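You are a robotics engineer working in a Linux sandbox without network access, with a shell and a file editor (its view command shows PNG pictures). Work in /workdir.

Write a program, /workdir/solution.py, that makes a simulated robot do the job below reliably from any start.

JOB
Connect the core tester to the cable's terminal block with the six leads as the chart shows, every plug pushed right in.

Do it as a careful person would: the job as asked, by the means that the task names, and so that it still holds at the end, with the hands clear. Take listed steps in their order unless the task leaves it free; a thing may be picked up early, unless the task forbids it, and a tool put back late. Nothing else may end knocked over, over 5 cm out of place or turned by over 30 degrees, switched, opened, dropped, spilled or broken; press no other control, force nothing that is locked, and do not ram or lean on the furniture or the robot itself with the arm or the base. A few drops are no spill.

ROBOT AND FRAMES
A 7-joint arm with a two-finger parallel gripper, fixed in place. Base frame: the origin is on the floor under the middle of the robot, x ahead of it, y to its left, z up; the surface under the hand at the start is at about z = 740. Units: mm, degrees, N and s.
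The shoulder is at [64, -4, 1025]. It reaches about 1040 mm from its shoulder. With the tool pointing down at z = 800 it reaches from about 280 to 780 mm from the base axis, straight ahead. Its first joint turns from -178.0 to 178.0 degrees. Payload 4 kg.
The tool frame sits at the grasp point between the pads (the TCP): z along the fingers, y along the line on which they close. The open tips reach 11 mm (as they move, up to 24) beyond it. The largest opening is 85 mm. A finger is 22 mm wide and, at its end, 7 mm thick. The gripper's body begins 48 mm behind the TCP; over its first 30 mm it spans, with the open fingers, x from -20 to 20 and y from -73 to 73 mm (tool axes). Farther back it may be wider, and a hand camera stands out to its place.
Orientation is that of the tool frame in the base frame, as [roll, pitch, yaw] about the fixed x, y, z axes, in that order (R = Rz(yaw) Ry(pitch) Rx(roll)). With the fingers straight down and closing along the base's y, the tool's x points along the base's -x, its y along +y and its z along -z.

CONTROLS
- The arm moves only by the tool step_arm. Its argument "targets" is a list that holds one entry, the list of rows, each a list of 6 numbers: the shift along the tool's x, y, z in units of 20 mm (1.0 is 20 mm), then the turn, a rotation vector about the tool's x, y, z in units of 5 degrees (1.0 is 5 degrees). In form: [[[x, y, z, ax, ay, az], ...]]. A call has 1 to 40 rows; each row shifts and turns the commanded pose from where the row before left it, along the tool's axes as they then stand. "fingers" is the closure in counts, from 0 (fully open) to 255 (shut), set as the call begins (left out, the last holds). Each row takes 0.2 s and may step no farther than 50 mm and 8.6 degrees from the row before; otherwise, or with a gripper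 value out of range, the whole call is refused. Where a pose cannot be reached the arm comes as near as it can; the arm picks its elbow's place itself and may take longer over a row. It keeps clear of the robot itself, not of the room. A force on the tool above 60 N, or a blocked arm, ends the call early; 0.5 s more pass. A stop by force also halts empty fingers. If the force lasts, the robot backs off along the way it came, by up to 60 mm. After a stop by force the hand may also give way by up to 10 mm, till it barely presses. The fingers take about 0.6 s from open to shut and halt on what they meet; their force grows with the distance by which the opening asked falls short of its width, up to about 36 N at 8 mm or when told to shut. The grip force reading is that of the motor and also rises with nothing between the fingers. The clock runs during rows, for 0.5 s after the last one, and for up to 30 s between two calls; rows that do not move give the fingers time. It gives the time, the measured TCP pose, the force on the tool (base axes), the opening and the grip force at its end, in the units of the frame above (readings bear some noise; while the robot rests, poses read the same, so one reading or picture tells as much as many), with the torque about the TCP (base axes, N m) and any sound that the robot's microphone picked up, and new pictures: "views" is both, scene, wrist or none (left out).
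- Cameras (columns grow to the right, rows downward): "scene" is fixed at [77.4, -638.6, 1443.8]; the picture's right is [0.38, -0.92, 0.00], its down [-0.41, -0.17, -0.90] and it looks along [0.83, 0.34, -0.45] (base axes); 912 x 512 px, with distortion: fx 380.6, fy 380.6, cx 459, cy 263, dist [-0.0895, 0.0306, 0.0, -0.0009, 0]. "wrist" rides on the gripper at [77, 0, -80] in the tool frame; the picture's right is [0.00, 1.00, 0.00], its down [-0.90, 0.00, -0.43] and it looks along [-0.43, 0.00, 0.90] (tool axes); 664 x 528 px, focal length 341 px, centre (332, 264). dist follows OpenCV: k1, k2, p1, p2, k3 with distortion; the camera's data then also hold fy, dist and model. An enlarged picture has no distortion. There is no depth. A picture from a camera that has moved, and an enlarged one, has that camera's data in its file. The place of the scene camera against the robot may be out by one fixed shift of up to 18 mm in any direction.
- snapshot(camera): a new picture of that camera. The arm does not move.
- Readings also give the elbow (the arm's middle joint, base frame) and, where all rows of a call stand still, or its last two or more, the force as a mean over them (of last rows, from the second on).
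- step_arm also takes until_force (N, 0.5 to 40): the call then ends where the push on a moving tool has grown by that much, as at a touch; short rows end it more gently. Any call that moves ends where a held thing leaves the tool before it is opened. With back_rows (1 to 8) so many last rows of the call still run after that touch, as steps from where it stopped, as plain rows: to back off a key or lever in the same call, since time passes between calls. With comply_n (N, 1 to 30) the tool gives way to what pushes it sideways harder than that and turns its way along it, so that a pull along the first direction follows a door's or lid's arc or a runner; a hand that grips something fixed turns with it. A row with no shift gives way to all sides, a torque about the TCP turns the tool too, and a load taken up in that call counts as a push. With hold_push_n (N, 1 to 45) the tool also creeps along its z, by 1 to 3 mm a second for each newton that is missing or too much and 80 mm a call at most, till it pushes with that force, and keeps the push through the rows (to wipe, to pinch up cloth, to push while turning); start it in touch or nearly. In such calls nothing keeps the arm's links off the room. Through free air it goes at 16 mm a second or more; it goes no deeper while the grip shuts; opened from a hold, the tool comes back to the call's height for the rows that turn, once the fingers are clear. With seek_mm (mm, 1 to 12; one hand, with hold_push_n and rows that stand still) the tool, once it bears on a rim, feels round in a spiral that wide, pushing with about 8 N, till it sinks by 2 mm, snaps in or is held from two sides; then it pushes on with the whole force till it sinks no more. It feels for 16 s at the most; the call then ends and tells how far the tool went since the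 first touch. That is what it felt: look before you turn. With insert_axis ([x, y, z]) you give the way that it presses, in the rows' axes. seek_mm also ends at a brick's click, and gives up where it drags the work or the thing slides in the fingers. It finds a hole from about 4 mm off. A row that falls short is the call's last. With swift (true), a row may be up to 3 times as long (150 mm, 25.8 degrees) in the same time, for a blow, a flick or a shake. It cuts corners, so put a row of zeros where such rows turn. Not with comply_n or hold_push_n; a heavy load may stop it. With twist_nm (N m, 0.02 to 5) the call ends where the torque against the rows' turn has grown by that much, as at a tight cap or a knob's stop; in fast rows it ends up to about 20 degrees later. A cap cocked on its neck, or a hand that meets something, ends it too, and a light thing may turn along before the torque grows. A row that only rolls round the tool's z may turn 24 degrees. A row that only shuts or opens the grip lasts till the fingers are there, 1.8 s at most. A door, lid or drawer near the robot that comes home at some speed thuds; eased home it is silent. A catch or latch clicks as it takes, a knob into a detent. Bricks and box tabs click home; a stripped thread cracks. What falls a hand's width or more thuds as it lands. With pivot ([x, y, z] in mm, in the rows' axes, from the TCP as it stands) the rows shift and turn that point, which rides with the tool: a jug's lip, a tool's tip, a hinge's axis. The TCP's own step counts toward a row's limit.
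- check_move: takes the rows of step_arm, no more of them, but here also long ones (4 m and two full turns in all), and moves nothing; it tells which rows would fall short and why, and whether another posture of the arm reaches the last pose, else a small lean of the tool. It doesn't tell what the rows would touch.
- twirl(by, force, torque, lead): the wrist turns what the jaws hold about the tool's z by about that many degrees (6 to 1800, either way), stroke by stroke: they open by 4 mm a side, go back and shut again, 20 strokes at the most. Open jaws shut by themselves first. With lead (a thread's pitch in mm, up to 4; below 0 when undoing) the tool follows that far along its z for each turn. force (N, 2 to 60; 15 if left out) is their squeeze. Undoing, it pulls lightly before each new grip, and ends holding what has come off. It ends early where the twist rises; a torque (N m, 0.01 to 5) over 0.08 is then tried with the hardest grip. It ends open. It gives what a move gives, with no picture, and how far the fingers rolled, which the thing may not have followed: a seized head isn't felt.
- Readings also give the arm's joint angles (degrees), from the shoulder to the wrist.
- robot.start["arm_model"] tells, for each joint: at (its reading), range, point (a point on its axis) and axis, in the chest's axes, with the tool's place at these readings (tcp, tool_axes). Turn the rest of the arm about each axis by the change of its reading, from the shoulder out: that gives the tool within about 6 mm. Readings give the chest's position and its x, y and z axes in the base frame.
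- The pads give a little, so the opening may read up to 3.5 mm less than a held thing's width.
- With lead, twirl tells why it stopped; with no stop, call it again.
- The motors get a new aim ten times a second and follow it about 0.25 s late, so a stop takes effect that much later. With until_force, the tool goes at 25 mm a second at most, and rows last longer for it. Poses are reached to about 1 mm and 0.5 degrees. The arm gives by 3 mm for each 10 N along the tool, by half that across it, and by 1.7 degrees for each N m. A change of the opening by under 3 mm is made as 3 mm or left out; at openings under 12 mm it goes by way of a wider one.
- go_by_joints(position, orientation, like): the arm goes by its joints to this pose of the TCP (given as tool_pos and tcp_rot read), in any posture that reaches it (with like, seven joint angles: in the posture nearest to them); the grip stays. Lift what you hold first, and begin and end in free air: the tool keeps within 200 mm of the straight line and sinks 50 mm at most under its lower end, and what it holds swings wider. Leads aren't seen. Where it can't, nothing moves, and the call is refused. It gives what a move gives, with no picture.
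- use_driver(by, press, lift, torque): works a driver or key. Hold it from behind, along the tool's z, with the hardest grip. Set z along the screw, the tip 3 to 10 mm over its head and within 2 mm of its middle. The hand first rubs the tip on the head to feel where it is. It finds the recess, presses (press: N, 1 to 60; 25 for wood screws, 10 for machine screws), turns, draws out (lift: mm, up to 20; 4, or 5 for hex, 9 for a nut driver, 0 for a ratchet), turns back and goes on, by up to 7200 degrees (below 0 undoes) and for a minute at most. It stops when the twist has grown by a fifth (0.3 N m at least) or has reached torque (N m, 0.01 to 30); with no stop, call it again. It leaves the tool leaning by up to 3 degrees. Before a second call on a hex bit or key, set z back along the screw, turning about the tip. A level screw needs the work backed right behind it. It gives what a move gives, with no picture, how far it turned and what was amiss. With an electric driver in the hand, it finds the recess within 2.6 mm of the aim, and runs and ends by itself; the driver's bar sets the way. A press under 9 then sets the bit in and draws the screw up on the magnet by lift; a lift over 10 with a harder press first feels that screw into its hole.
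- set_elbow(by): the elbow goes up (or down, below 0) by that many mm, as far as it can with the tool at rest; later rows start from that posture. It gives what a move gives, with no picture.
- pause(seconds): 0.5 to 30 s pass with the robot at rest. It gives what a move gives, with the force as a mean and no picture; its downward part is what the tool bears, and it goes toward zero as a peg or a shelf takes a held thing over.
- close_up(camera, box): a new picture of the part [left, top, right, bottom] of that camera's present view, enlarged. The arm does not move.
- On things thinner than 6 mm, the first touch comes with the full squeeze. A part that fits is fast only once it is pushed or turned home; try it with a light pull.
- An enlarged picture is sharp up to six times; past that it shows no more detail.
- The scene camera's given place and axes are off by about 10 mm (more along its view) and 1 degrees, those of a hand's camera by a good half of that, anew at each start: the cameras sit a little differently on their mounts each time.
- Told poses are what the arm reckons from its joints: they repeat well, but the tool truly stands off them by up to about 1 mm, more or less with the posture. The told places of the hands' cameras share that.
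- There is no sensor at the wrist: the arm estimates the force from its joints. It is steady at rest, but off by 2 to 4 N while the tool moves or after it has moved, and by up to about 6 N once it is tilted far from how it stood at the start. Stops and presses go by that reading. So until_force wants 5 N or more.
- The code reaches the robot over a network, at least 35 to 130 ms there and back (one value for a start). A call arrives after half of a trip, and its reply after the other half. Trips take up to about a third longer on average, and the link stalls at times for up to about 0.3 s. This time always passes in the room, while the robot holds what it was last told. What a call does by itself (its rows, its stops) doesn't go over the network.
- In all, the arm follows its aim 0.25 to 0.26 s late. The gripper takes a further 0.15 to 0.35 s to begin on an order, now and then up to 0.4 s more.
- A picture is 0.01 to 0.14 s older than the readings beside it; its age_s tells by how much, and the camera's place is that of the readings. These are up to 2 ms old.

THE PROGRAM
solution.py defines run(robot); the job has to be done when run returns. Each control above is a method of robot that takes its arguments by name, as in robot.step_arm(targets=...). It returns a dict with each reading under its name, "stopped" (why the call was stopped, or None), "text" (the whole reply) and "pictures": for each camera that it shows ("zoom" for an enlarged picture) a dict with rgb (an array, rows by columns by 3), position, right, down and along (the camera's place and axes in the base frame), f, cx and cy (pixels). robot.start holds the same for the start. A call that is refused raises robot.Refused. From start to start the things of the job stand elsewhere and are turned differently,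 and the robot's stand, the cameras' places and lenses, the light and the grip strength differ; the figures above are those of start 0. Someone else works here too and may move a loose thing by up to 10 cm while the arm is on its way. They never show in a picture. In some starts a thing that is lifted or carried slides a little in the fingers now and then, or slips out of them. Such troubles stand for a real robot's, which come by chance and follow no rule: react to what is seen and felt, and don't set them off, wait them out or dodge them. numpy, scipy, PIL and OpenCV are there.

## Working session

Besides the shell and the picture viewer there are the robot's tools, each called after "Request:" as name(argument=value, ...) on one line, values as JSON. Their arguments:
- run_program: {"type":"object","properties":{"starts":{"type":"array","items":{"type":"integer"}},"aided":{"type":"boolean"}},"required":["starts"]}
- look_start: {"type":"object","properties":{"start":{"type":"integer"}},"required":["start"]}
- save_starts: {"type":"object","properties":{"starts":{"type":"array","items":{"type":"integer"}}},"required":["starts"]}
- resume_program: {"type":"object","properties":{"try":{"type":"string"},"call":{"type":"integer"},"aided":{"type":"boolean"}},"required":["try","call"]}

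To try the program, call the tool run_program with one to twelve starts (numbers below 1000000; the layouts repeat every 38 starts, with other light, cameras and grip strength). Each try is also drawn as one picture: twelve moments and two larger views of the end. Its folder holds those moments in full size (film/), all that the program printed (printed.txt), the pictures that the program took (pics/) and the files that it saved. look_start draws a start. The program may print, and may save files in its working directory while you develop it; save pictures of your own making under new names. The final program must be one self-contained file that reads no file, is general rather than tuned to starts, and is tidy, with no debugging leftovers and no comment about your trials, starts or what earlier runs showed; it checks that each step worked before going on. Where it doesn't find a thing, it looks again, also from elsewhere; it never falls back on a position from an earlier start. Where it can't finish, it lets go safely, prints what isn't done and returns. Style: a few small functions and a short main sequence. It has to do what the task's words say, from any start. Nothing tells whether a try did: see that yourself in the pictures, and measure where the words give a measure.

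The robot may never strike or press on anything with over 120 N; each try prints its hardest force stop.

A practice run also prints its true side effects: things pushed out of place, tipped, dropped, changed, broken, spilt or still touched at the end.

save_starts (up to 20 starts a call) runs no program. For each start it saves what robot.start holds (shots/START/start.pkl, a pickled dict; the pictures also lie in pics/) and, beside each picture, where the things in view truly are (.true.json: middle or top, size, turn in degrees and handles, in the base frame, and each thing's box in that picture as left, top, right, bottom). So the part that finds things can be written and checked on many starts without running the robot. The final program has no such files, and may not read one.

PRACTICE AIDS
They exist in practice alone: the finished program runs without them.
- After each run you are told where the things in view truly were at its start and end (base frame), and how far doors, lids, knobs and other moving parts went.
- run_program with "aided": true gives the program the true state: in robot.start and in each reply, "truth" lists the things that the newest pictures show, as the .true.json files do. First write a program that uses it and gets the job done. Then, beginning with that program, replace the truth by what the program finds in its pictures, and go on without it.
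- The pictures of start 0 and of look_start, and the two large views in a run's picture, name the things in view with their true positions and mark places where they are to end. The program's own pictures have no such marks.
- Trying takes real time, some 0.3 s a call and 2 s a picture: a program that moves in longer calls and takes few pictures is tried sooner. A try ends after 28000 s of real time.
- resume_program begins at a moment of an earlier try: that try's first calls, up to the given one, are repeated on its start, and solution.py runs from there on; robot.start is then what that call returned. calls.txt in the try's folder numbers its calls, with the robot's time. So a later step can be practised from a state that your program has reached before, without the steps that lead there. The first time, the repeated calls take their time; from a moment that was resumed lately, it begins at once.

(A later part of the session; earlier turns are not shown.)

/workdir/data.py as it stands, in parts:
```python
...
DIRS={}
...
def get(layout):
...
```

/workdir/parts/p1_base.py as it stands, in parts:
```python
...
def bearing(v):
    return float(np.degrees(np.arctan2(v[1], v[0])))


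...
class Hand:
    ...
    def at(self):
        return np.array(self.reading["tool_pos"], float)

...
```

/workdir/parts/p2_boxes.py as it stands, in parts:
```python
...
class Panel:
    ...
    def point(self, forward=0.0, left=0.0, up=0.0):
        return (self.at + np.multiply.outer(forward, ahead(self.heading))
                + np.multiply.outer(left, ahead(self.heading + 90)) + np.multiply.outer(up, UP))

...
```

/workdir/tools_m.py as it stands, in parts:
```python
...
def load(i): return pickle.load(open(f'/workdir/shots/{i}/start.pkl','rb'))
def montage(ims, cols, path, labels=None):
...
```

```bash
cd /workdir; cat data.py logs.py sol.py t_det.py tools_m.py; cat runs/010_start71/trace.txt | cut -c1-220 | head -60
```

```text
from logs import *
import sol, numpy as np
DIRS={}
for d in sorted(glob.glob('/workdir/runs/00[789]_start*')+glob.glob('/workdir/runs/010_start*')):
    DIRS[int(d.split('start')[1])%38]=d
def get(layout):
    log,notes=load_run(DIRS[layout])
    b=[kw for i,t,kw in notes if t=='bench'][0]
    import os
    if os.path.exists(DIRS[layout]+'/cal.pkl'): b['mount'],b['panels']=pickle.load(open(DIRS[layout]+'/cal.pkl','rb'))
    bench=sol.Bench(*[sol.Panel(np.array(a),h) for a,h in b['panels']])
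    views=[(t,kw,sol.View(pic(log[i]),b['mount']),log[i-1][2]) for i,t,kw in notes if t in('survey','close')]
    T={}
    for e in log:
        for t in e[2].get('truth',[]) or []:
            if 'plug' in t['name']: T[(t['name'],tuple(np.round(t['centre'],0)))]=t
    plugs=[]
    for t in T.values():
        if not any(p['name']==t['name'] and np.linalg.norm(np.subtract(p['centre'],t['centre']))<4 for p in plugs): plugs.append(t)
    return bench,views,plugs,b['mount'],log
import pickle, cv2, numpy as np, glob
def load_run(path):
    log,notes=pickle.load(open(path+'/log.pkl','rb'))
    return log,notes
def pic(entry):
    ps=entry[2]['pictures']
    k='zoom' if 'zoom' in ps else 'wrist'
    p=dict(ps[k]); p['rgb']=cv2.imdecode(p['rgb'],1); return p
import glob
_src=''.join(open(f).read() for f in sorted(glob.glob('/workdir/parts/p[0-9]*.py')))
def trace(*a): pass
def note(*a,**k): pass
exec(compile(_src,'parts','exec'))
from data import *
from sol import *
import time,sys
def open_mask(view,bench,r):
    at=np.array(r['tool_pos']); axes=Rotation.from_euler('xyz',r['tcp_rot'],degrees=True).as_matrix()
    h,w=view.rgb.shape[:2]
    px=np.dstack(np.meshgrid(np.arange(w),np.arange(h)))
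    P=view.on_plane(px,BENCH*UP); loc=bench.frame.local(P)
    m=(loc[...,0]>bench.FRONT+4)&(loc[...,0]<bench.BACK)&(np.abs(loc[...,1])<bench.SIDE-5)&(np.linalg.norm(P-view.at,axis=-1)<600)&(view.rays(px)[...,2]<0)
    m&=px[...,1]<view.project(at+axes@[11,0,24])[1]-4
    m=np.uint8(m)
    for low,high in bench.SOLIDS:
        g=np.stack(np.meshgrid(*np.linspace(np.maximum(low-2,[-999,-999,0]),high+2,7).T),-1).reshape(-1,3)
        pts=bench.frame.point(*g.T); pts=pts[(pts-view.at)@view.axes[:,2]>20]
        if len(pts): cv2.fillConvexPoly(m,cv2.convexHull(np.int32(view.project(pts))),0)
    return m>0
if __name__=='__main__':
  E=[];miss=[];fp=[];tt=[]
  for L in range(38):
    bench,views,plugs,mount,log=get(L)
    for n,(tag,kw,v,r) in enumerate(views):
        if tag!='survey': continue
        t0=time.time()
        m=open_mask(v,bench,r)
        if m.sum()<2000: continue
        grey=np.median(v.rgb[m],0)
        masks=colour_masks(v.rgb,grey)
        found=lying_plugs(v,masks,m); tt.append(time.time()-t0)
        used=set()
        for t in plugs:
            c=np.array(t['centre']); col=t['name'].split()[0]
            near=[p for p in found if p.colour==col and np.linalg.norm(p.at-c)<9]
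            if near:
                p=near[0]; used.add(id(p)); e=(p.at-c)@p.axes
                E.append([L,n,np.linalg.norm(c-v.at),e[0],e[1],wrap(p.heading-t['yaw']-90),p.fit,COLOURS.index(col)])
            else:
                pts=np.array([c+s*ahead(t['yaw']+90) for s in(-38,0,30)])
                if v.sample(pts[None],np.float32(m)).min()>0.99: miss.append((L,n,col,round(np.linalg.norm(c-v.at)),v.project(c).round().tolist()))
        for p in found:
            if id(p) not in used and sum(t['name'].startswith(p.colour) for t in plugs)>=2: fp.append((L,n,p.colour,float(round(p.fit,2)),v.project(p.at).round().tolist()))
  E=np.array(E); print(len(E),'time',np.mean(tt),np.max(tt))
  for j in (3,4,5,6): print(np.percentile(E[:,j],[0,1,10,50,90,99,100]).round(2))
  print('flipped',E[np.abs(E[:,5])>12][:,[0,1,2,5,6,7]].round(1).tolist())
  print('miss',len(miss),miss[:40]); print('fp',len(fp),fp[:40])
  print('big',E[(np.abs(E[:,4])>2.5)|((np.abs(E[:,3])>3))][:,[0,1,2,3,4,6,7]].round(1).tolist())
import cv2, numpy as np, pickle
def load(i): return pickle.load(open(f'/workdir/shots/{i}/start.pkl','rb'))
def montage(ims, cols, path, labels=None):
    h=max(i.shape[0] for i in ims); w=max(i.shape[1] for i in ims)
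    rows=(len(ims)+cols-1)//cols
    M=np.zeros((rows*h,cols*w,3),np.uint8)
    for k,im in enumerate(ims):
        im=np.ascontiguousarray(im).copy()
        if im.ndim==2: im=cv2.cvtColor(im,cv2.COLOR_GRAY2RGB)
        if labels is not None: cv2.putText(im,str(labels[k]),(3,16),0,0.55,(255,0,255),2)
        M[k//cols*h:k//cols*h+im.shape[0],k%cols*w:k%cols*w+im.shape[1]]=im
    cv2.imwrite(path,M[:,:,::-1])
      #1 t1.4 n4 [142.7, 347.7, 1162.8] [180.0, 0.0, -179.9] F [0.0, 0.0, 0.0] w 85.1 J [76, 6, 0, 79, 0, 95, 104]
      #2 t3.1 n6 [276.1, 329.3, 1030.4] [179.9, 14.9, -154.8] F [0.1, 0.5, 0.5] w 85.1 J [66, 5, 2, 107, 11, 57, 137]
      #4 t5.2 n7 [433.8, 363.9, 955.3] [-179.9, 30.1, -134.6] F [1.2, 1.1, -0.4] w 85.1 J [36, 18, -9, 112, 7, 20, 175]
      #6 t7.2 n6 [539.6, 308.5, 935.1] [-179.9, 20.0, -134.5] F [-0.3, 0.2, -0.6] w 85.1 J [7, 34, -36, 93, 24, 41, 175]
      #8 t9.3 n7 [578.1, 376.7, 934.9] [-180.0, -0.1, -164.7] F [0.2, -0.3, -0.5] w 85.1 J [27, 54, -27, 45, 21, 84, 150]
      #10 t11.4 n7 [574.8, 344.7, 885.7] [179.9, 19.9, -134.7] F [1.0, 1.1, 0.3] w 85.1 J [10, 44, -38, 86, 34, 40, 168]
      #12 t14.0 n9 [414.3, 505.9, 885.2] [179.9, 19.8, -134.8] F [2.0, 0.5, 0.8] w 85.1 J [37, 43, -34, 87, 41, 43, 138]
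      #14 t16.1 n7 [407.2, 535.1, 954.5] [180.0, -0.2, -164.6] F [0.8, 1.0, 0.7] w 85.1 J [47, 54, -32, 43, 25, 88, 128]
      #16 t19.7 n9 [364.5, 455.3, 895.7] [-179.8, 40.2, -134.6] F [1.3, 1.0, -0.5] w 85.1 J [62, 27, 0, 122, 123, 13, 43]
      #18 t22.7 n7 [336.7, 427.3, 935.2] [-179.9, 0.2, -134.6] F [-0.5, 1.3, -0.3] w 85.1 J [91, 44, 63, 85, 141, -76, 20]
      #19 t24.9 n4 [336.9, 427.2, 935.0] [-179.9, 0.2, -134.6] F [-0.6, 1.2, -0.4] w 0.0 J [91, 44, 63, 85, 141, -76, 20]
calibrated [27, 27] 0.12 [-1.69  1.41  3.86  0.25  0.2   0.09] [Panel(at=array([457.11001449, 546.98353251, 785.        ]), heading=np.float64(45.03792659582097)), Panel(at=array([617.14680758, 387.31766856, 785.        
view -170 330 Pose(at=array([175.39233403, 571.8070413 , 988.44      ]), heading=np.float64(45.06647634741884), tilt=0.0)
      #21 t27.4 n8 [175.6, 572.6, 988.3] [-179.9, 0.2, -134.6] F [2.3, -0.6, -0.7] w 40.0 J [104, 49, 62, 60, 138, -91, -8]
view 0 400 Pose(at=array([226.82839191, 702.54941585, 982.68604893]), heading=np.float64(60.06647634741884), tilt=10.0)
      #23 t29.2 n6 [227.6, 703.4, 982.4] [-180.0, 9.9, -119.9] F [1.1, 1.0, -1.5] w 40.0 J [87, 62, 57, 23, 132, -94, -7]
view 20 270 Pose(at=array([321.71459204, 633.51779494, 982.68604893]), heading=np.float64(45.06647634741884), tilt=10.0)
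      #25 t30.9 n5 [322.6, 634.1, 983.3] [-179.9, 10.1, -134.9] F [-0.8, 1.0, 0.3] w 40.0 J [87, 57, 61, 42, 134, -87, -5]
view -150 0 Pose(at=array([423.13386708, 352.89122916, 988.44      ]), heading=np.float64(45.06647634741884), tilt=0.0)
      #27 t33.6 n10 [423.8, 353.6, 988.5] [-179.9, 0.0, -134.9] F [0.6, 1.2, 0.4] w 40.0 J [78, 40, 64, 79, 145, -82, 30]
view -170 -330 Pose(at=array([639.27563111, 113.71548642, 988.44      ]), heading=np.float64(0.0664763474188419), tilt=0.0)
      #29 t36.5 n11 [640.1, 115.0, 988.9] [180.0, -0.1, -179.7] F [1.0, 1.4, -0.1] w 40.0 J [36, 51, 65, 57, 135, -94, 14]
      #30 t37.4 n2 [639.5, 114.1, 988.1] [-180.0, 0.0, 179.8] F [1.1, 0.7, 0.6] w 40.0 J [36, 51, 66, 58, 135, -94, 14]
view 0 -400 Pose(at=array([727.9042634 , 159.7641888 , 969.55820507]), heading=np.float64(15.066476347418842), tilt=20.0)
      #32 t39.3 n6 [728.0, 158.9, 969.3] [179.8, 20.3, -165.2] F [1.5, 0.1, 0.6] w 40.0 J [40, 51, 63, 66, 125, -69, 32]
view 20 -270 Pose(at=array([689.89528456, 276.47955783, 982.68604893]), heading=np.float64(15.066476347418842), tilt=10.0)
      #34 t41.2 n6 [690.5, 275.8, 981.7] [180.0, 10.2, -165.3] F [0.6, 0.0, -0.1] w 40.0 J [43, 57, 63, 44, 130, -87, 10]
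      #36 t45.7 n17 [208.2, 608.9, 830.7] [179.9, 18.1, -166.3] F [0.5, 1.6, -0.6] w 30.0 J [109, 59, 53, 74, 147, -56, -47]
      #37 t46.7 n2 [206.9, 608.3, 832.1] [179.8, 18.1, -166.3] F [0.9, 1.2, -1.0] w 30.0 J [110, 59, 53, 74, 147, -56, -47]
      #39 t48.0 n3 [206.8, 608.2, 870.3] [179.9, 18.1, -165.8] F [0.0, -0.3, -1.0] w 30.0 J [110, 56, 55, 72, 149, -61, -47]
      #40 t49.3 n28 [174.7, 513.2, 944.7] [180.0, 11.4, -165.8] F [1.5, 1.3, -1.0] w 30.0 J [113, 38, 50, 86, 159, -63, -48] out of reach, approached as far as the arm can: row 4 (row 4: the arm would meet the robot's bo
      #42 t53.2 n15 [616.7, 300.8, 832.2] [180.0, 18.1, -146.3] F [1.3, 1.0, -0.5] w 30.0 J [44, 46, 29, 86, 142, -39, 35]
      #43 t54.1 n2 [617.1, 302.9, 832.6] [-180.0, 18.1, -145.8] F [1.4, 0.0, -0.5] w 30.0 J [44, 47, 29, 85, 142, -39, 35]
```

View /workdir/tmp/mos_a.png

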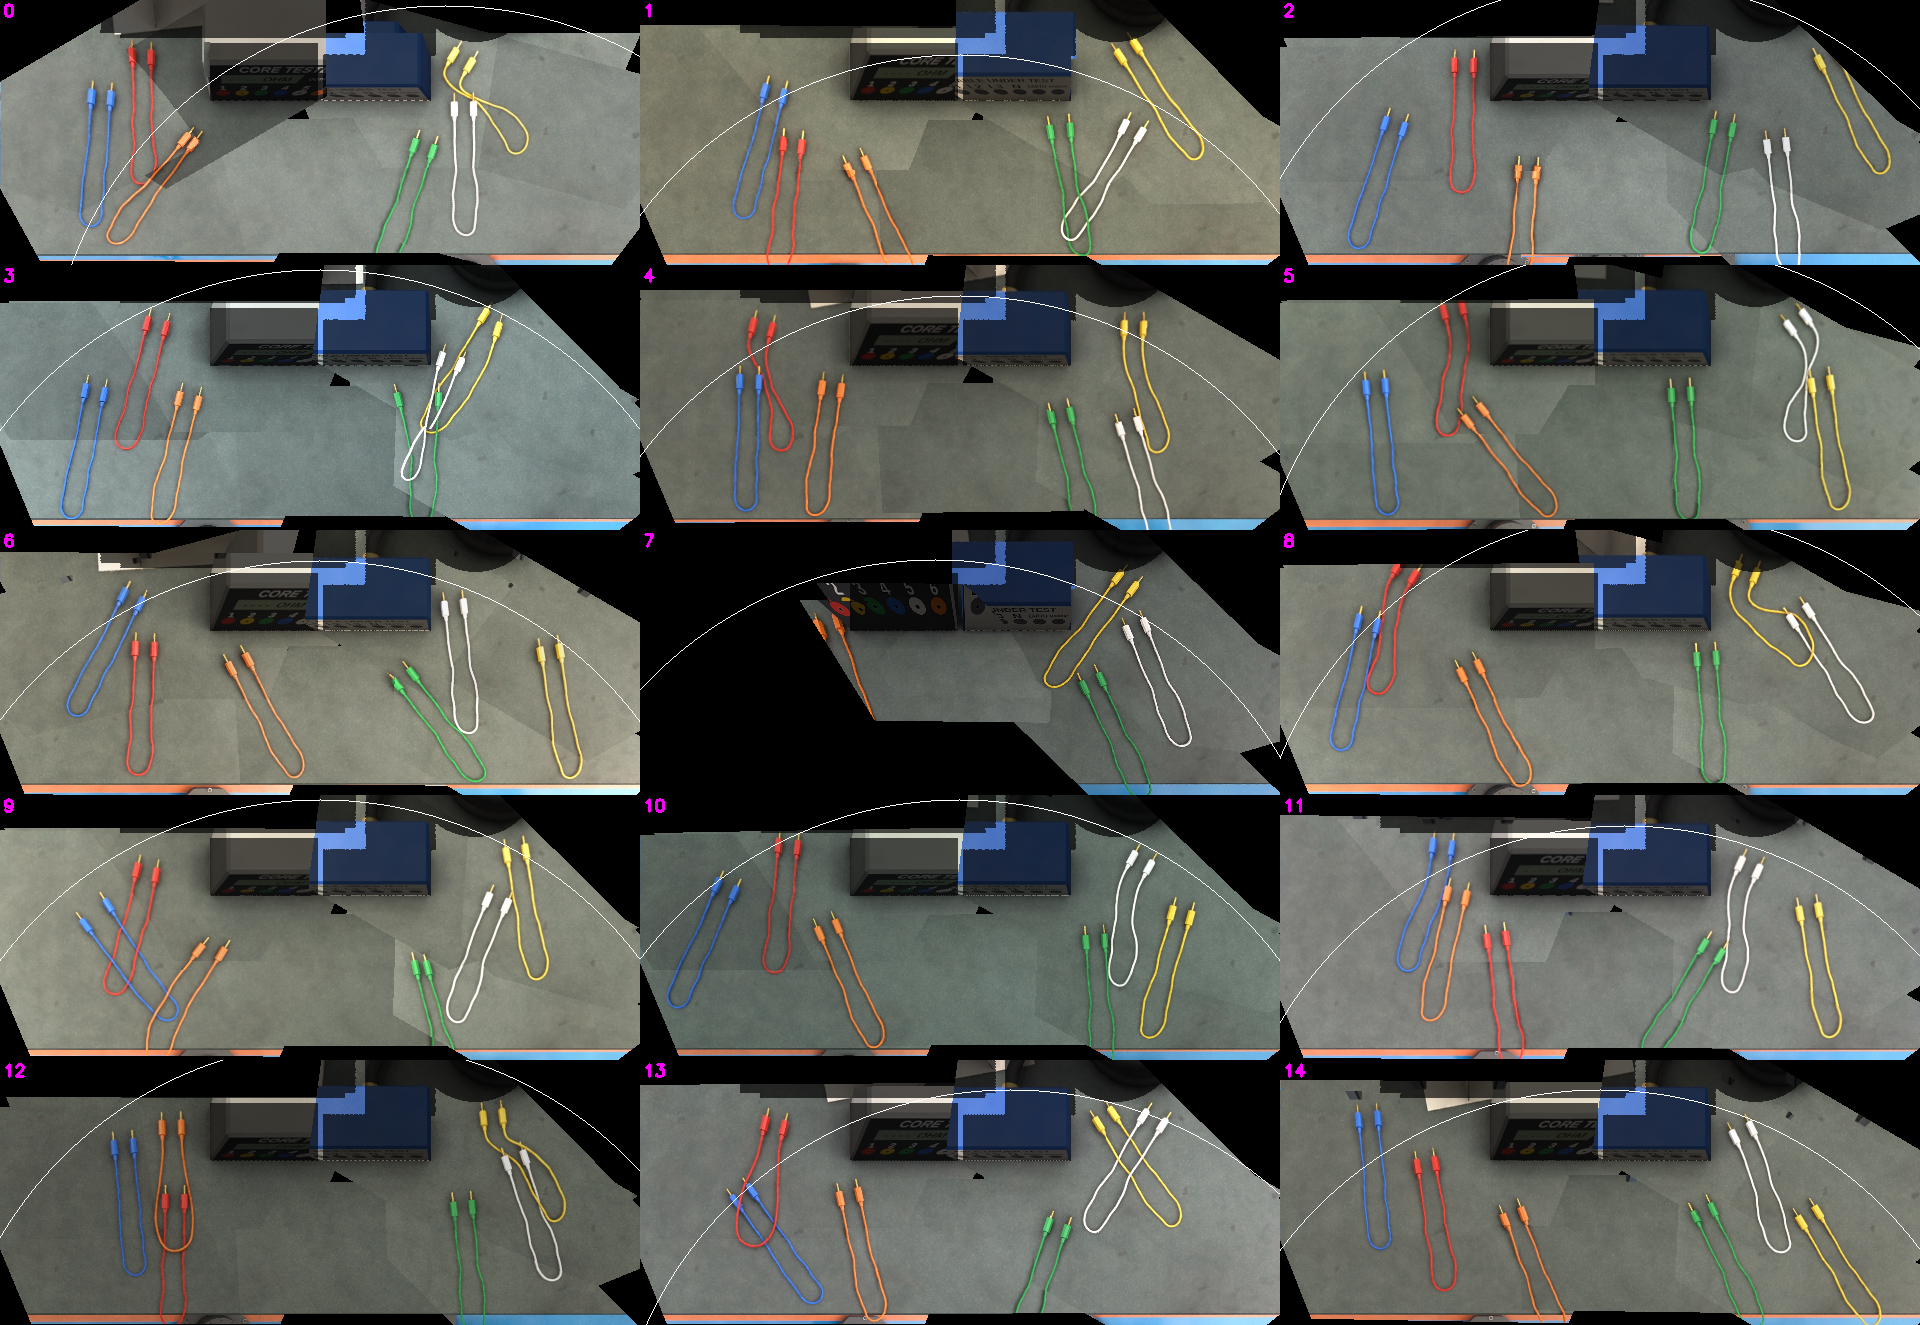

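View /workdir/start0/pics/000_scene.png

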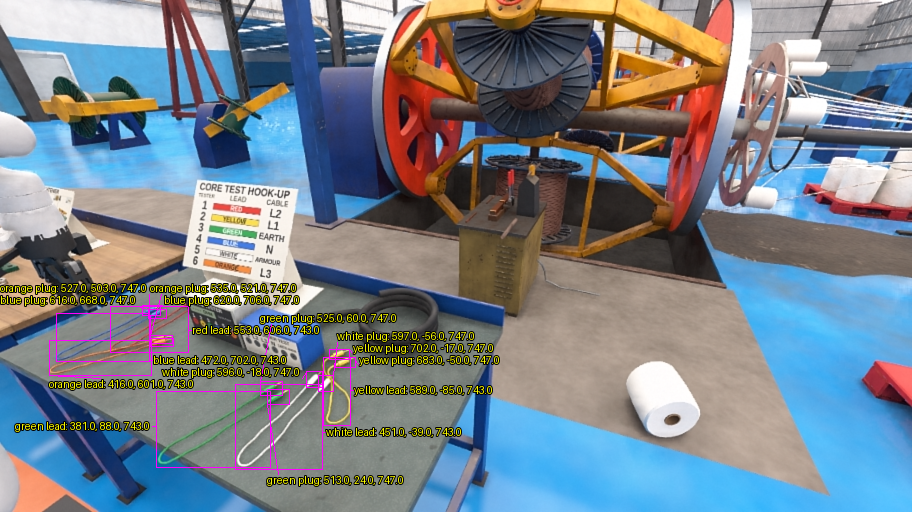

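```bash
cd /workdir; cat > t3.py <<'E'
from data import *
from sol import *
for L in range(38):
    bench,views,plugs,mount,log=get(L)
    s=log[0][2]
    f=bench.frame
    print(L,DIRS[L][-7:],'cam',np.round(s['pictures']['scene']['position']),'frame',f.at[:2].round(),round(f.heading),'az',round(bearing(f.point(-100,520))),round(bearing(f.point(-100,-520))),'tcp',s['tool_pos'],[round(j) for j in s['joint angles']])
print(s['arm_model'])
E
python3 t3.py; grep -h "robot's b" runs/*/trace.txt | cut -c1-260 | head -20
```

```text
0 _start0 cam [  77. -639. 1444.] frame [610. 250.] 0 az 56 -28 tcp [342.7, 307.6, 1058.4] [48, 15, 2, 86, 0, 78, 133]
1 start39 cam [ 399. -468. 1289.] frame [501. 502.] 45 az 86 5 tcp [148.6, 345.6, 1153.6] [75, 6, 0, 81, 0, 94, 105]
2 start40 cam [  72.  636. 1278.] frame [560.  50.] 0 az 51 -46 tcp [373.2, -276.8, 1086.3] [-34, 14, 10, 82, -2, 83, -136]
3 _start3 cam [ 220.  488. 1428.] frame [431. 431.] 45 az 91 -1 tcp [457.4, 44.3, 1085.3] [-42, 33, -84, 84, 33, 92, 140]
4 start42 cam [ 217.  642. 1427.] frame [466. 467.] 45 az 88 2 tcp [55.8, 372.0, 1132.0] [88, 8, -3, 82, 0, 90, 89]
5 start43 cam [  60.  483. 1272.] frame [560. 100.] 0 az 53 -42 tcp [291.7, 355.2, 1099.4] [59, 15, 3, 79, -1, 86, 124]
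6 start44 cam [ 394. -478. 1435.] frame [467. 467.] 45 az 88 2 tcp [315.7, 334.8, 1056.9] [52, 16, 0, 86, 0, 78, 128]
7 start45 cam [ 389.  488. 1430.] frame [501. 431.] 45 az 85 -1 tcp [371.0, 63.2, 1163.5] [117, -25, 72, 86, 24, 101, 138]
8 start46 cam [ 415.  638. 1432.] frame [560. 100.] 0 az 53 -42 tcp [414.5, 200.2, 1084.8] [-1, 17, -42, 83, 12, 84, 139]
9 start47 cam [ 413. -478. 1438.] frame [431. 431.] 45 az 91 -1 tcp [366.1, 248.9, 1137.8] [39, 11, 0, 77, 0, 92, 141]
10 start48 cam [  63.  511. 1430.] frame [431. 431.] 45 az 91 -1 tcp [455.8, 58.0, 1104.2] [-35, 23, -65, 81, 20, 89, 151]
11 start49 cam [ 221.  499. 1426.] frame [432. 502.] 45 az 91 5 tcp [80.9, 367.3, 1146.6] [87, 7, 0, 80, 0, 93, 94]
12 start50 cam [  72.  491. 1435.] frame [561.  50.] 0 az 51 -46 tcp [442.6, 124.9, 1056.6] [-21, 21, -56, 88, 18, 80, 144]
13 start51 cam [ 244. -486. 1280.] frame [660. 100.] 0 az 48 -37 tcp [451.8, -87.2, 1136.1] [14, 13, 36, 78, -8, 92, -159]
14 start52 cam [ 384. -629. 1438.] frame [465. 466.] 45 az 88 2 tcp [411.7, 268.8, 1091.8] [30, 18, -10, 76, 3, 86, 140]
15 start53 cam [ 221.  493. 1426.] frame [395. 466.] 45 az 93 2 tcp [363.4, 220.3, 1084.5] [15, 10, -25, 89, 4, 82, 140]
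16 start54 cam [ 392.  487. 1430.] frame [430. 432.] 45 az 91 0 tcp [458.7, -30.5, 1123.7] [49, 33, 97, 81, -34, 102, -139]
17 start55 cam [ 388.  637. 1431.] frame [431. 432.] 45 az 91 0 tcp [212.9, 310.2, 1163.8] [63, 4, -1, 80, 0, 95, 116]
18 start56 cam [  69. -485. 1276.] frame [560.  -1.] 0 az 48 -49 tcp [426.6, 171.5, 1072.0] [-6, 18, -42, 86, 12, 81, 143]
19 start57 cam [  66.  480. 1278.] frame [560.  -0.] 0 az 48 -48 tcp [415.4, -130.7, 1163.2] [-8, 9, 15, 75, -2, 96, -157]
20 start58 cam [  68.  633. 1436.] frame [560. 100.] 0 az 53 -42 tcp [362.0, -282.8, 1144.1] [-29, 14, 19, 73, -5, 94, -132]
21 start59 cam [ 218.  643. 1426.] frame [502. 431.] 45 az 85 -1 tcp [53.8, 372.5, 1090.0] [90, 8, -1, 89, 0, 82, 89]
22 start60 cam [ 214. -634. 1430.] frame [560. -50.] 0 az 46 -51 tcp [439.3, -135.9, 1134.7] [3, 13, 31, 77, -6, 92, -153]
23 start61 cam [ 235. -482. 1435.] frame [560.  50.] 0 az 51 -46 tcp [274.1, 257.9, 1161.9] [49, 3, -1, 82, 0, 95, 130]
24 start62 cam [  63.  648. 1428.] frame [431. 432.] 45 az 91 -1 tcp [426.7, 336.6, 1073.8] [42, 26, -2, 68, 1, 86, 137]
25 start63 cam [ 386. -479. 1437.] frame [431. 431.] 45 az 91 -1 tcp [521.9, 133.5, 1110.4] [-9, 30, -46, 64, 21, 94, 148]
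26 start64 cam [ 246. -637. 1282.] frame [610. 150.] 0 az 53 -36 tcp [368.0, 79.9, 1156.9] [119, -24, 73, 87, 23, 100, 136]
27 start65 cam [  69.  506. 1432.] frame [395. 467.] 45 az 93 2 tcp [429.8, 165.0, 1115.5] [-7, 17, -44, 78, 12, 89, 145]
28 start66 cam [  58. -479. 1428.] frame [560.   0.] 0 az 49 -48 tcp [459.1, -29.7, 1060.2] [50, 33, 92, 91, -33, 90, -139]
29 start67 cam [ 416. -476. 1443.] frame [396. 467.] 45 az 93 2 tcp [258.7, 273.2, 1135.2] [53, 3, 0, 87, 0, 90, 126]
30 start68 cam [ 420. -627. 1286.] frame [468. 468.] 45 az 88 2 tcp [412.1, 91.6, 1164.4] [134, -26, 85, 79, 27, 102, 137]
31 start69 cam [  70. -482. 1279.] frame [561.  50.] 0 az 51 -46 tcp [408.1, -211.6, 1157.6] [-16, 13, 21, 72, -5, 96, -144]
32 start70 cam [ 215.  482. 1432.] frame [559.  -1.] 0 az 48 -49 tcp [330.0, -319.9, 1061.7] [-48, 15, 3, 86, -1, 79, -129]
33 start71 cam [ 381. -484. 1437.] frame [537. 467.] 45 az 83 2 tcp [142.6, 347.8, 1162.8] [76, 6, 0, 79, 0, 95, 104]
34 start72 cam [ 413. -473. 1445.] frame [360. 502.] 45 az 96 6 tcp [78.9, 368.2, 1140.2] [86, 7, 0, 81, 0, 91, 93]
35 start73 cam [ 244. -485. 1282.] frame [610. 150.] 0 az 53 -36 tcp [290.8, 356.2, 1080.3] [56, 16, -1, 82, 0, 83, 123]
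36 start74 cam [  59. -627. 1436.] frame [559.  50.] 0 az 51 -46 tcp [446.3, -110.0, 1080.7] [9, 13, 33, 87, -7, 82, -156]
37 start75 cam [ 223.  494. 1426.] frame [466. 396.] 45 az 88 -3 tcp [114.4, 422.6, 1099.3] [83, 16, 0, 78, 0, 86, 98]
{'at': [82.79, 15.48, 0.45, 78.46, -0.14, 86.05, 97.72], 'range': [[-175.0, 175.0], [-126.0, 126.0], [-175.0, 175.0], [2.0, 145.0], [-175.0, 175.0], [-117.0, 117.0], [-175.0, 175.0]], 'point': [[60.0, 0.0, -128.4], [65.3, -0.7, 0.0], [78.7, 54.2, 202.8], [79.4, 110.8, 405.5], [100.8, 317.7, 391.2], [114.7, 422.5, 383.9], [114.5, 422.5, 216.4]], 'axis': [[0.0, 0.0, 1.0], [-0.9921, 0.1255, 0.0], [-0.0335, -0.2647, -0.9637], [-0.9911, 0.133, -0.0021], [-0.1329, -0.9888, 0.0687], [-0.9911, 0.1332, 0.0003], [0.0003, -0.0002, 1.0]], 'slides': [False, False, False, False, False, False, False], 'tcp': [114.4, 422.6, 74.4], 'tool_axes': [[-1.0, -0.0012, 0.0003], [-0.0012, 1.0, 0.0002], [-0.0003, 0.0002, -1.0]]}
      #40 t49.3 n28 [174.7, 513.2, 944.7] [180.0, 11.4, -165.8] F [1.5, 1.3, -1.0] w 30.0 J [113, 38, 50, 86, 159, -63, -48] out of reach, approached as far as the arm can: row 4 (row 4: the arm would meet the robot's body; short by 27
```

```bash
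cd /workdir; ls runs/010_start71/film | head -20; python3 - <<'E'
from tools_m import *
import glob
ims=[cv2.imread(sorted(glob.glob(f'/workdir/runs/{d}/film/*'))[k])[:,:,::-1] for d,k in (('010_start71',6),('010_start70',3),('010_start64',2),('008_start40',2))]
print([i.shape for i in ims])
montage([cv2.resize(i,(640,int(640*i.shape[0]/i.shape[1]))) for i in ims],2,'/workdir/tmp/m.png')
E
```

```text
00_0s.png
01_5s.png
02_11s.png
03_11s.png
04_20s.png
05_25s.png
06_31s.png
07_36s.png
08_46s.png
09_46s.png
10_53s.png
11_54s.png
[(400, 640, 3), (400, 640, 3), (400, 640, 3), (400, 640, 3)]
```

View /workdir/tmp/m.png

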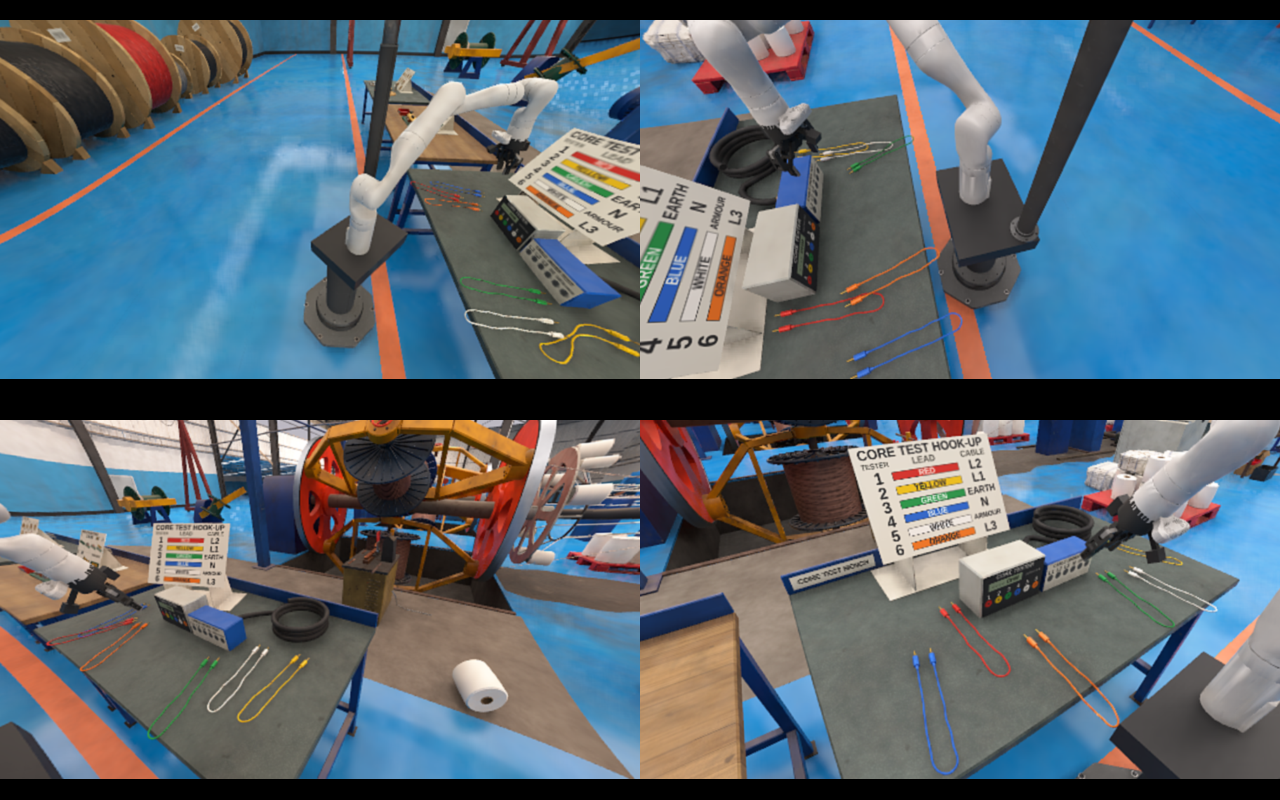

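```bash
cd /workdir; python3 - <<'E'
import pickle,numpy as np
from tools_m import *
ims=[]
for d in ('005_start0','006_start0'):
    L=pickle.load(open(f'runs/{d}/log.pkl','rb'))
    if isinstance(L,tuple): L=L[0]
    print(d,len(L))
    n=0
    for i,(name,kw,r) in enumerate(L):
        if name=='step_arm' and r['grip_width']<20 and r['grip_width']>5 and r['tool_pos'][0]>540 and n<(14 if d[2]=='6' else 0):
            n+=1
            rows=np.array(kw['targets'][0]); 
            print(i,len(rows),(rows[:,:3].sum(0)*20).round(1),{k:v for k,v in kw.items() if k not in('targets','fingers')},r['tool_pos'],r['tcp_rot'][1],r['ft_force'],r['grip_width'],r['stopped'],r.get('heard'))
        if 'zoom' in r.get('pictures',{}):
            p=r['pictures']['zoom']['rgb']
            if p.ndim<3: p=cv2.imdecode(p,1)
            ims.append(cv2.resize(p,(400,int(400*p.shape[0]/p.shape[1]))))
print(len(ims))
montage(ims[-12:],4,'tmp/m.png',list(range(12)))
print([k for k in L[-1][2]])
E
```

```text
005_start0 22
006_start0 50
0Traceback (most recent call last):
  File "<stdin>", line 19, in <module>
  File "/workdir/tools_m.py", line 4, in montage
    h=max(i.shape[0] for i in ims); w=max(i.shape[1] for i in ims)
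ValueError: max() iterable argument is empty
```

View /workdir/tmp/m.png

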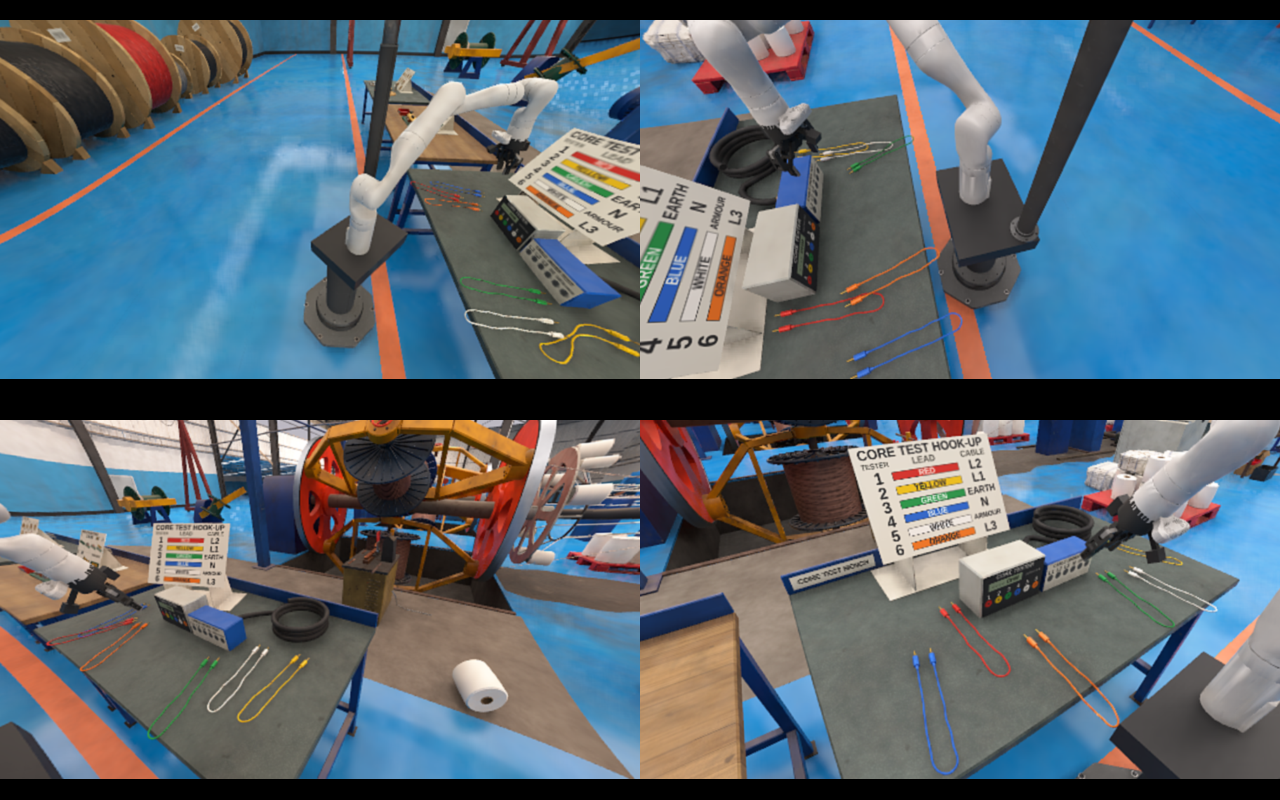

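```bash
cd /workdir; cut -c1-190 runs/006_start0/printed.txt | head -40; ls runs/006_start0/pics | grep png | tr '\n' ' '; python3 - <<'E'
from tools_m import *
import glob
f=sorted(glob.glob('/workdir/runs/006_start0/pics/*zoom.png'))
ims=[cv2.imread(x)[:,:,::-1] for x in f]
print(len(ims),ims[0].shape)
montage([cv2.resize(p,(400,int(400*p.shape[0]/p.shape[1]))) for p in ims[:8]],4,'tmp/m2.png',[x[-12:-9] for x in f])
E
```

```text
go [480. 100. 950.] err [-0.5  0.4  0.4] [ 0.21  0.04 -0.14] F [0.5, 1.8, -1.1] [-0.26, -0.1, -0.13] w 85.1   t 3.0
go [514.1  63.6 827.2] err [ 0.33  0.25 -0.22] [-0.18  0.06  0.24] F [1.7, 2.3, -1.1] [-0.31, -0.02, -0.05] w 30.4   t 5.6
go [514.1  63.6 767.2] err [ 0.33  0.45 -0.02] [-0.18  0.06  0.24] F [1.6, 2.9, 1.1] [-0.45, 0.11, -0.14] w 30.4   t 7.5
go [514.1  63.6 766.2] err [ 0.53  0.35 -0.02] [-0.18  0.06  0.24] F [1.4, 2.2, 0.9] [-0.31, 0.03, -0.06] w 30.4   t 8.3
go [514.1  63.6 765.2] err [0.43 0.55 0.28] [-0.09  0.03  0.27] F [1.6, 3.1, 2.0] [-0.32, 0.02, -0.07] w 30.4   t 9.1
go [514.1  63.6 764.2] err [0.43 0.55 1.28] [-0.09  0.03  0.27] F [1.3, 2.9, 3.7] [-0.31, 0.02, -0.09] w 30.4   t 9.9
go [514.1  63.6 767.2] err [0.23 0.55 0.28] [-0.18  0.06  0.24] F [3.1, 3.6, -0.1] [-0.52, 0.23, -0.22] w 30.4   t 10.8
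13.7 35.7 [3.7, 3.3, 0.4]
[([525.0, 61.0, 747.0], -108.0, 90), ([513.0, 24.0, 747.0], -108.0, 90)] 9.520324468612671
go [514.1  63.6 837.2] err [-0.27  0.35 -0.22] [-0.15  0.15 -0.26] F [1.2, 2.2, -1.3] [-0.33, -0.14, -0.33] w 13.7   t 14.3
[([525.0, 61.0, 817.0], -108.0, 90), ([512.0, 22.0, 746.0], -108.0, 90)] 13.995408535003662
[([525.0, 61.0, 816.0], -108.0, 90), ([512.0, 22.0, 746.0], -108.0, 90)] 13.995452880859375
[-3.11523741e+01 -8.73213917e-15  3.19130944e+01]
go [502.  379.7 855.7] err [ 0.39  0.79 -1.02] [-0.1   0.   -0.13] F [0.6, 0.6, 0.0] [-0.21, -0.12, 0.11] w 13.7   t 17.6
[([514.0, 381.0, 834.0], -90.0, 90), ([508.0, 22.0, 746.0], -144.0, 90)] 21.26829719543457
OFFSET 0 0
go [567.  379.7 805.7] err [ 1.39 -0.31 -0.32] [ 0.  -0.  -0.2] F [-0.4, 1.0, 0.6] [-0.26, -0.1, 0.04] w 13.7   t 20.1
[([580.0, 380.0, 785.0], -90.0, 90), ([509.0, 24.0, 747.0], -148.0, 90)] 27.175410985946655
go [579.  379.7 805.7] err [-2.01  0.09 -0.02] [-0.09  0.2  -0.23] F [-4.1, -0.6, 1.9] [-0.27, -0.05, -0.06] w 13.7   t 23.2
[([589.0, 380.0, 785.0], -90.0, 90), ([509.0, 24.0, 747.0], -149.0, 90)] 33.44511127471924
go [567.  379.7 805.7] err [ 0.89 -0.61  0.38] [-0.  -0.1 -0.1] F [2.5, 0.8, 0.0] [-0.08, 0.15, -0.16] w 13.7   t 24.5
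OFFSET 1 0
go [567.  380.7 805.7] err [ 1.79 -0.01  0.78] [-0.  -0.  -0.2] F [1.9, 1.6, -0.4] [-0.31, 0.01, -0.21] w 13.7   t 25.3
[([580.0, 381.0, 786.0], -90.0, 90), ([509.0, 24.0, 747.0], -150.0, 90)] 37.307342767715454
go [579.  380.7 805.7] err [ 0.19 -1.21  0.08] [-0.09  0.3  -0.33] F [-1.3, 0.8, -1.2] [-0.48, 0.22, -0.28] w 13.7   t 28.4
[([591.0, 380.0, 785.0], -91.0, 90), ([509.0, 24.0, 747.0], -150.0, 90)] 43.48300385475159
go [567.  380.7 805.7] err [ 2.59 -0.21  1.58] [-0.  -0.1 -0.1] F [-0.1, 1.1, 0.8] [-0.28, -0.03, -0.06] w 13.7   t 29.8
OFFSET -1 0
go [567.  378.7 805.7] err [ 1.69 -0.21  0.48] [-0.  -0.1 -0.2] F [0.8, 1.6, 0.3] [-0.22, 0.04, -0.06] w 13.7   t 30.6
[([580.0, 379.0, 786.0], -91.0, 89), ([509.0, 24.0, 747.0], -151.0, 90)] 47.64241981506348
go [579.  378.7 805.7] err [1.09 0.39 0.18] [0.1  0.2  0.03] F [-2.3, 2.2, 0.6] [-0.09, 0.04, 0.05] w 13.7   t 33.6
[([592.0, 380.0, 785.0], -90.0, 89), ([509.0, 24.0, 747.0], -151.0, 90)] 54.12576913833618
go [567.  378.7 805.7] err [ 2.69 -0.81  0.38] [-0.  -0.1 -0.2] F [-0.1, 2.1, -0.2] [-0.18, -0.23, -0.25] w 13.7   t 35.0
OFFSET 0 1
go [567.  379.7 806.7] err [ 2.09 -0.61  0.68] [-0.  -0.1 -0.2] F [0.5, 2.1, 0.3] [-0.21, -0.09, -0.26] w 13.7   t 35.8
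[([581.0, 379.0, 787.0], -90.0, 89), ([509.0, 24.0, 747.0], -152.0, 90)] 57.79024076461792
go [579.  379.7 806.7] err [ 0.69 -0.51  0.18] [-0.09  0.3  -0.13] F [-4.3, 1.2, -1.1] [-0.37, -0.01, -0.19] w 13.7   t 38.9
[([591.0, 380.0, 786.0], -90.0, 88), ([509.0, 24.0, 747.0], -152.0, 90)] 64.01683640480042
go [567.  379.7 806.7] err [ 6.99 -0.91  1.08] [ 0.09 -0.4  -0.27] F [0.4, -0.1, -0.1] [0.09, -0.17, -0.11] w 13.7   t 40.2
OFFSET 0 -1
000_scene.png 000_wrist.png 002_wrist.png 011_zoom.png 012_scene.png 012_wrist.png 013_zoom.png 014_scene.png 014_wrist.png 016_zoom.png 019_zoom.png 022_zoom.png 025_zoom.png 028_zoom.png 031_zoom.png 034_zoom.png 037_zoom.png 040_zoom.png 042_zoom.png 046_zoom.png 048_zoom.png 051_zoom.png 054_zoom.png 057_zoom.png 060_zoom.png 063_zoom.png 065_zoom.png 069_zoom.png 071_zoom.png 074_zoom.png 077_zoom.png 080_zoom.png 083_zoom.png 086_zoom.png 088_zoom.png 092_zoom.png 094_zoom.png 097_zoom.png 100_zoom.png 104_zoom.png 106_zoom.png 111_zoom.png 114_zoom.png 117_zoom.png 121_zoom.png 124_zoom.png 127_zoom.png 130_zoom.png 134_zoom.png 137_zoom.png 140_zoom.png 145_zoom.png 146_scene.png 146_wrist.png 147_scene.png 147_wrist.png 45 (528, 664, 3)
```

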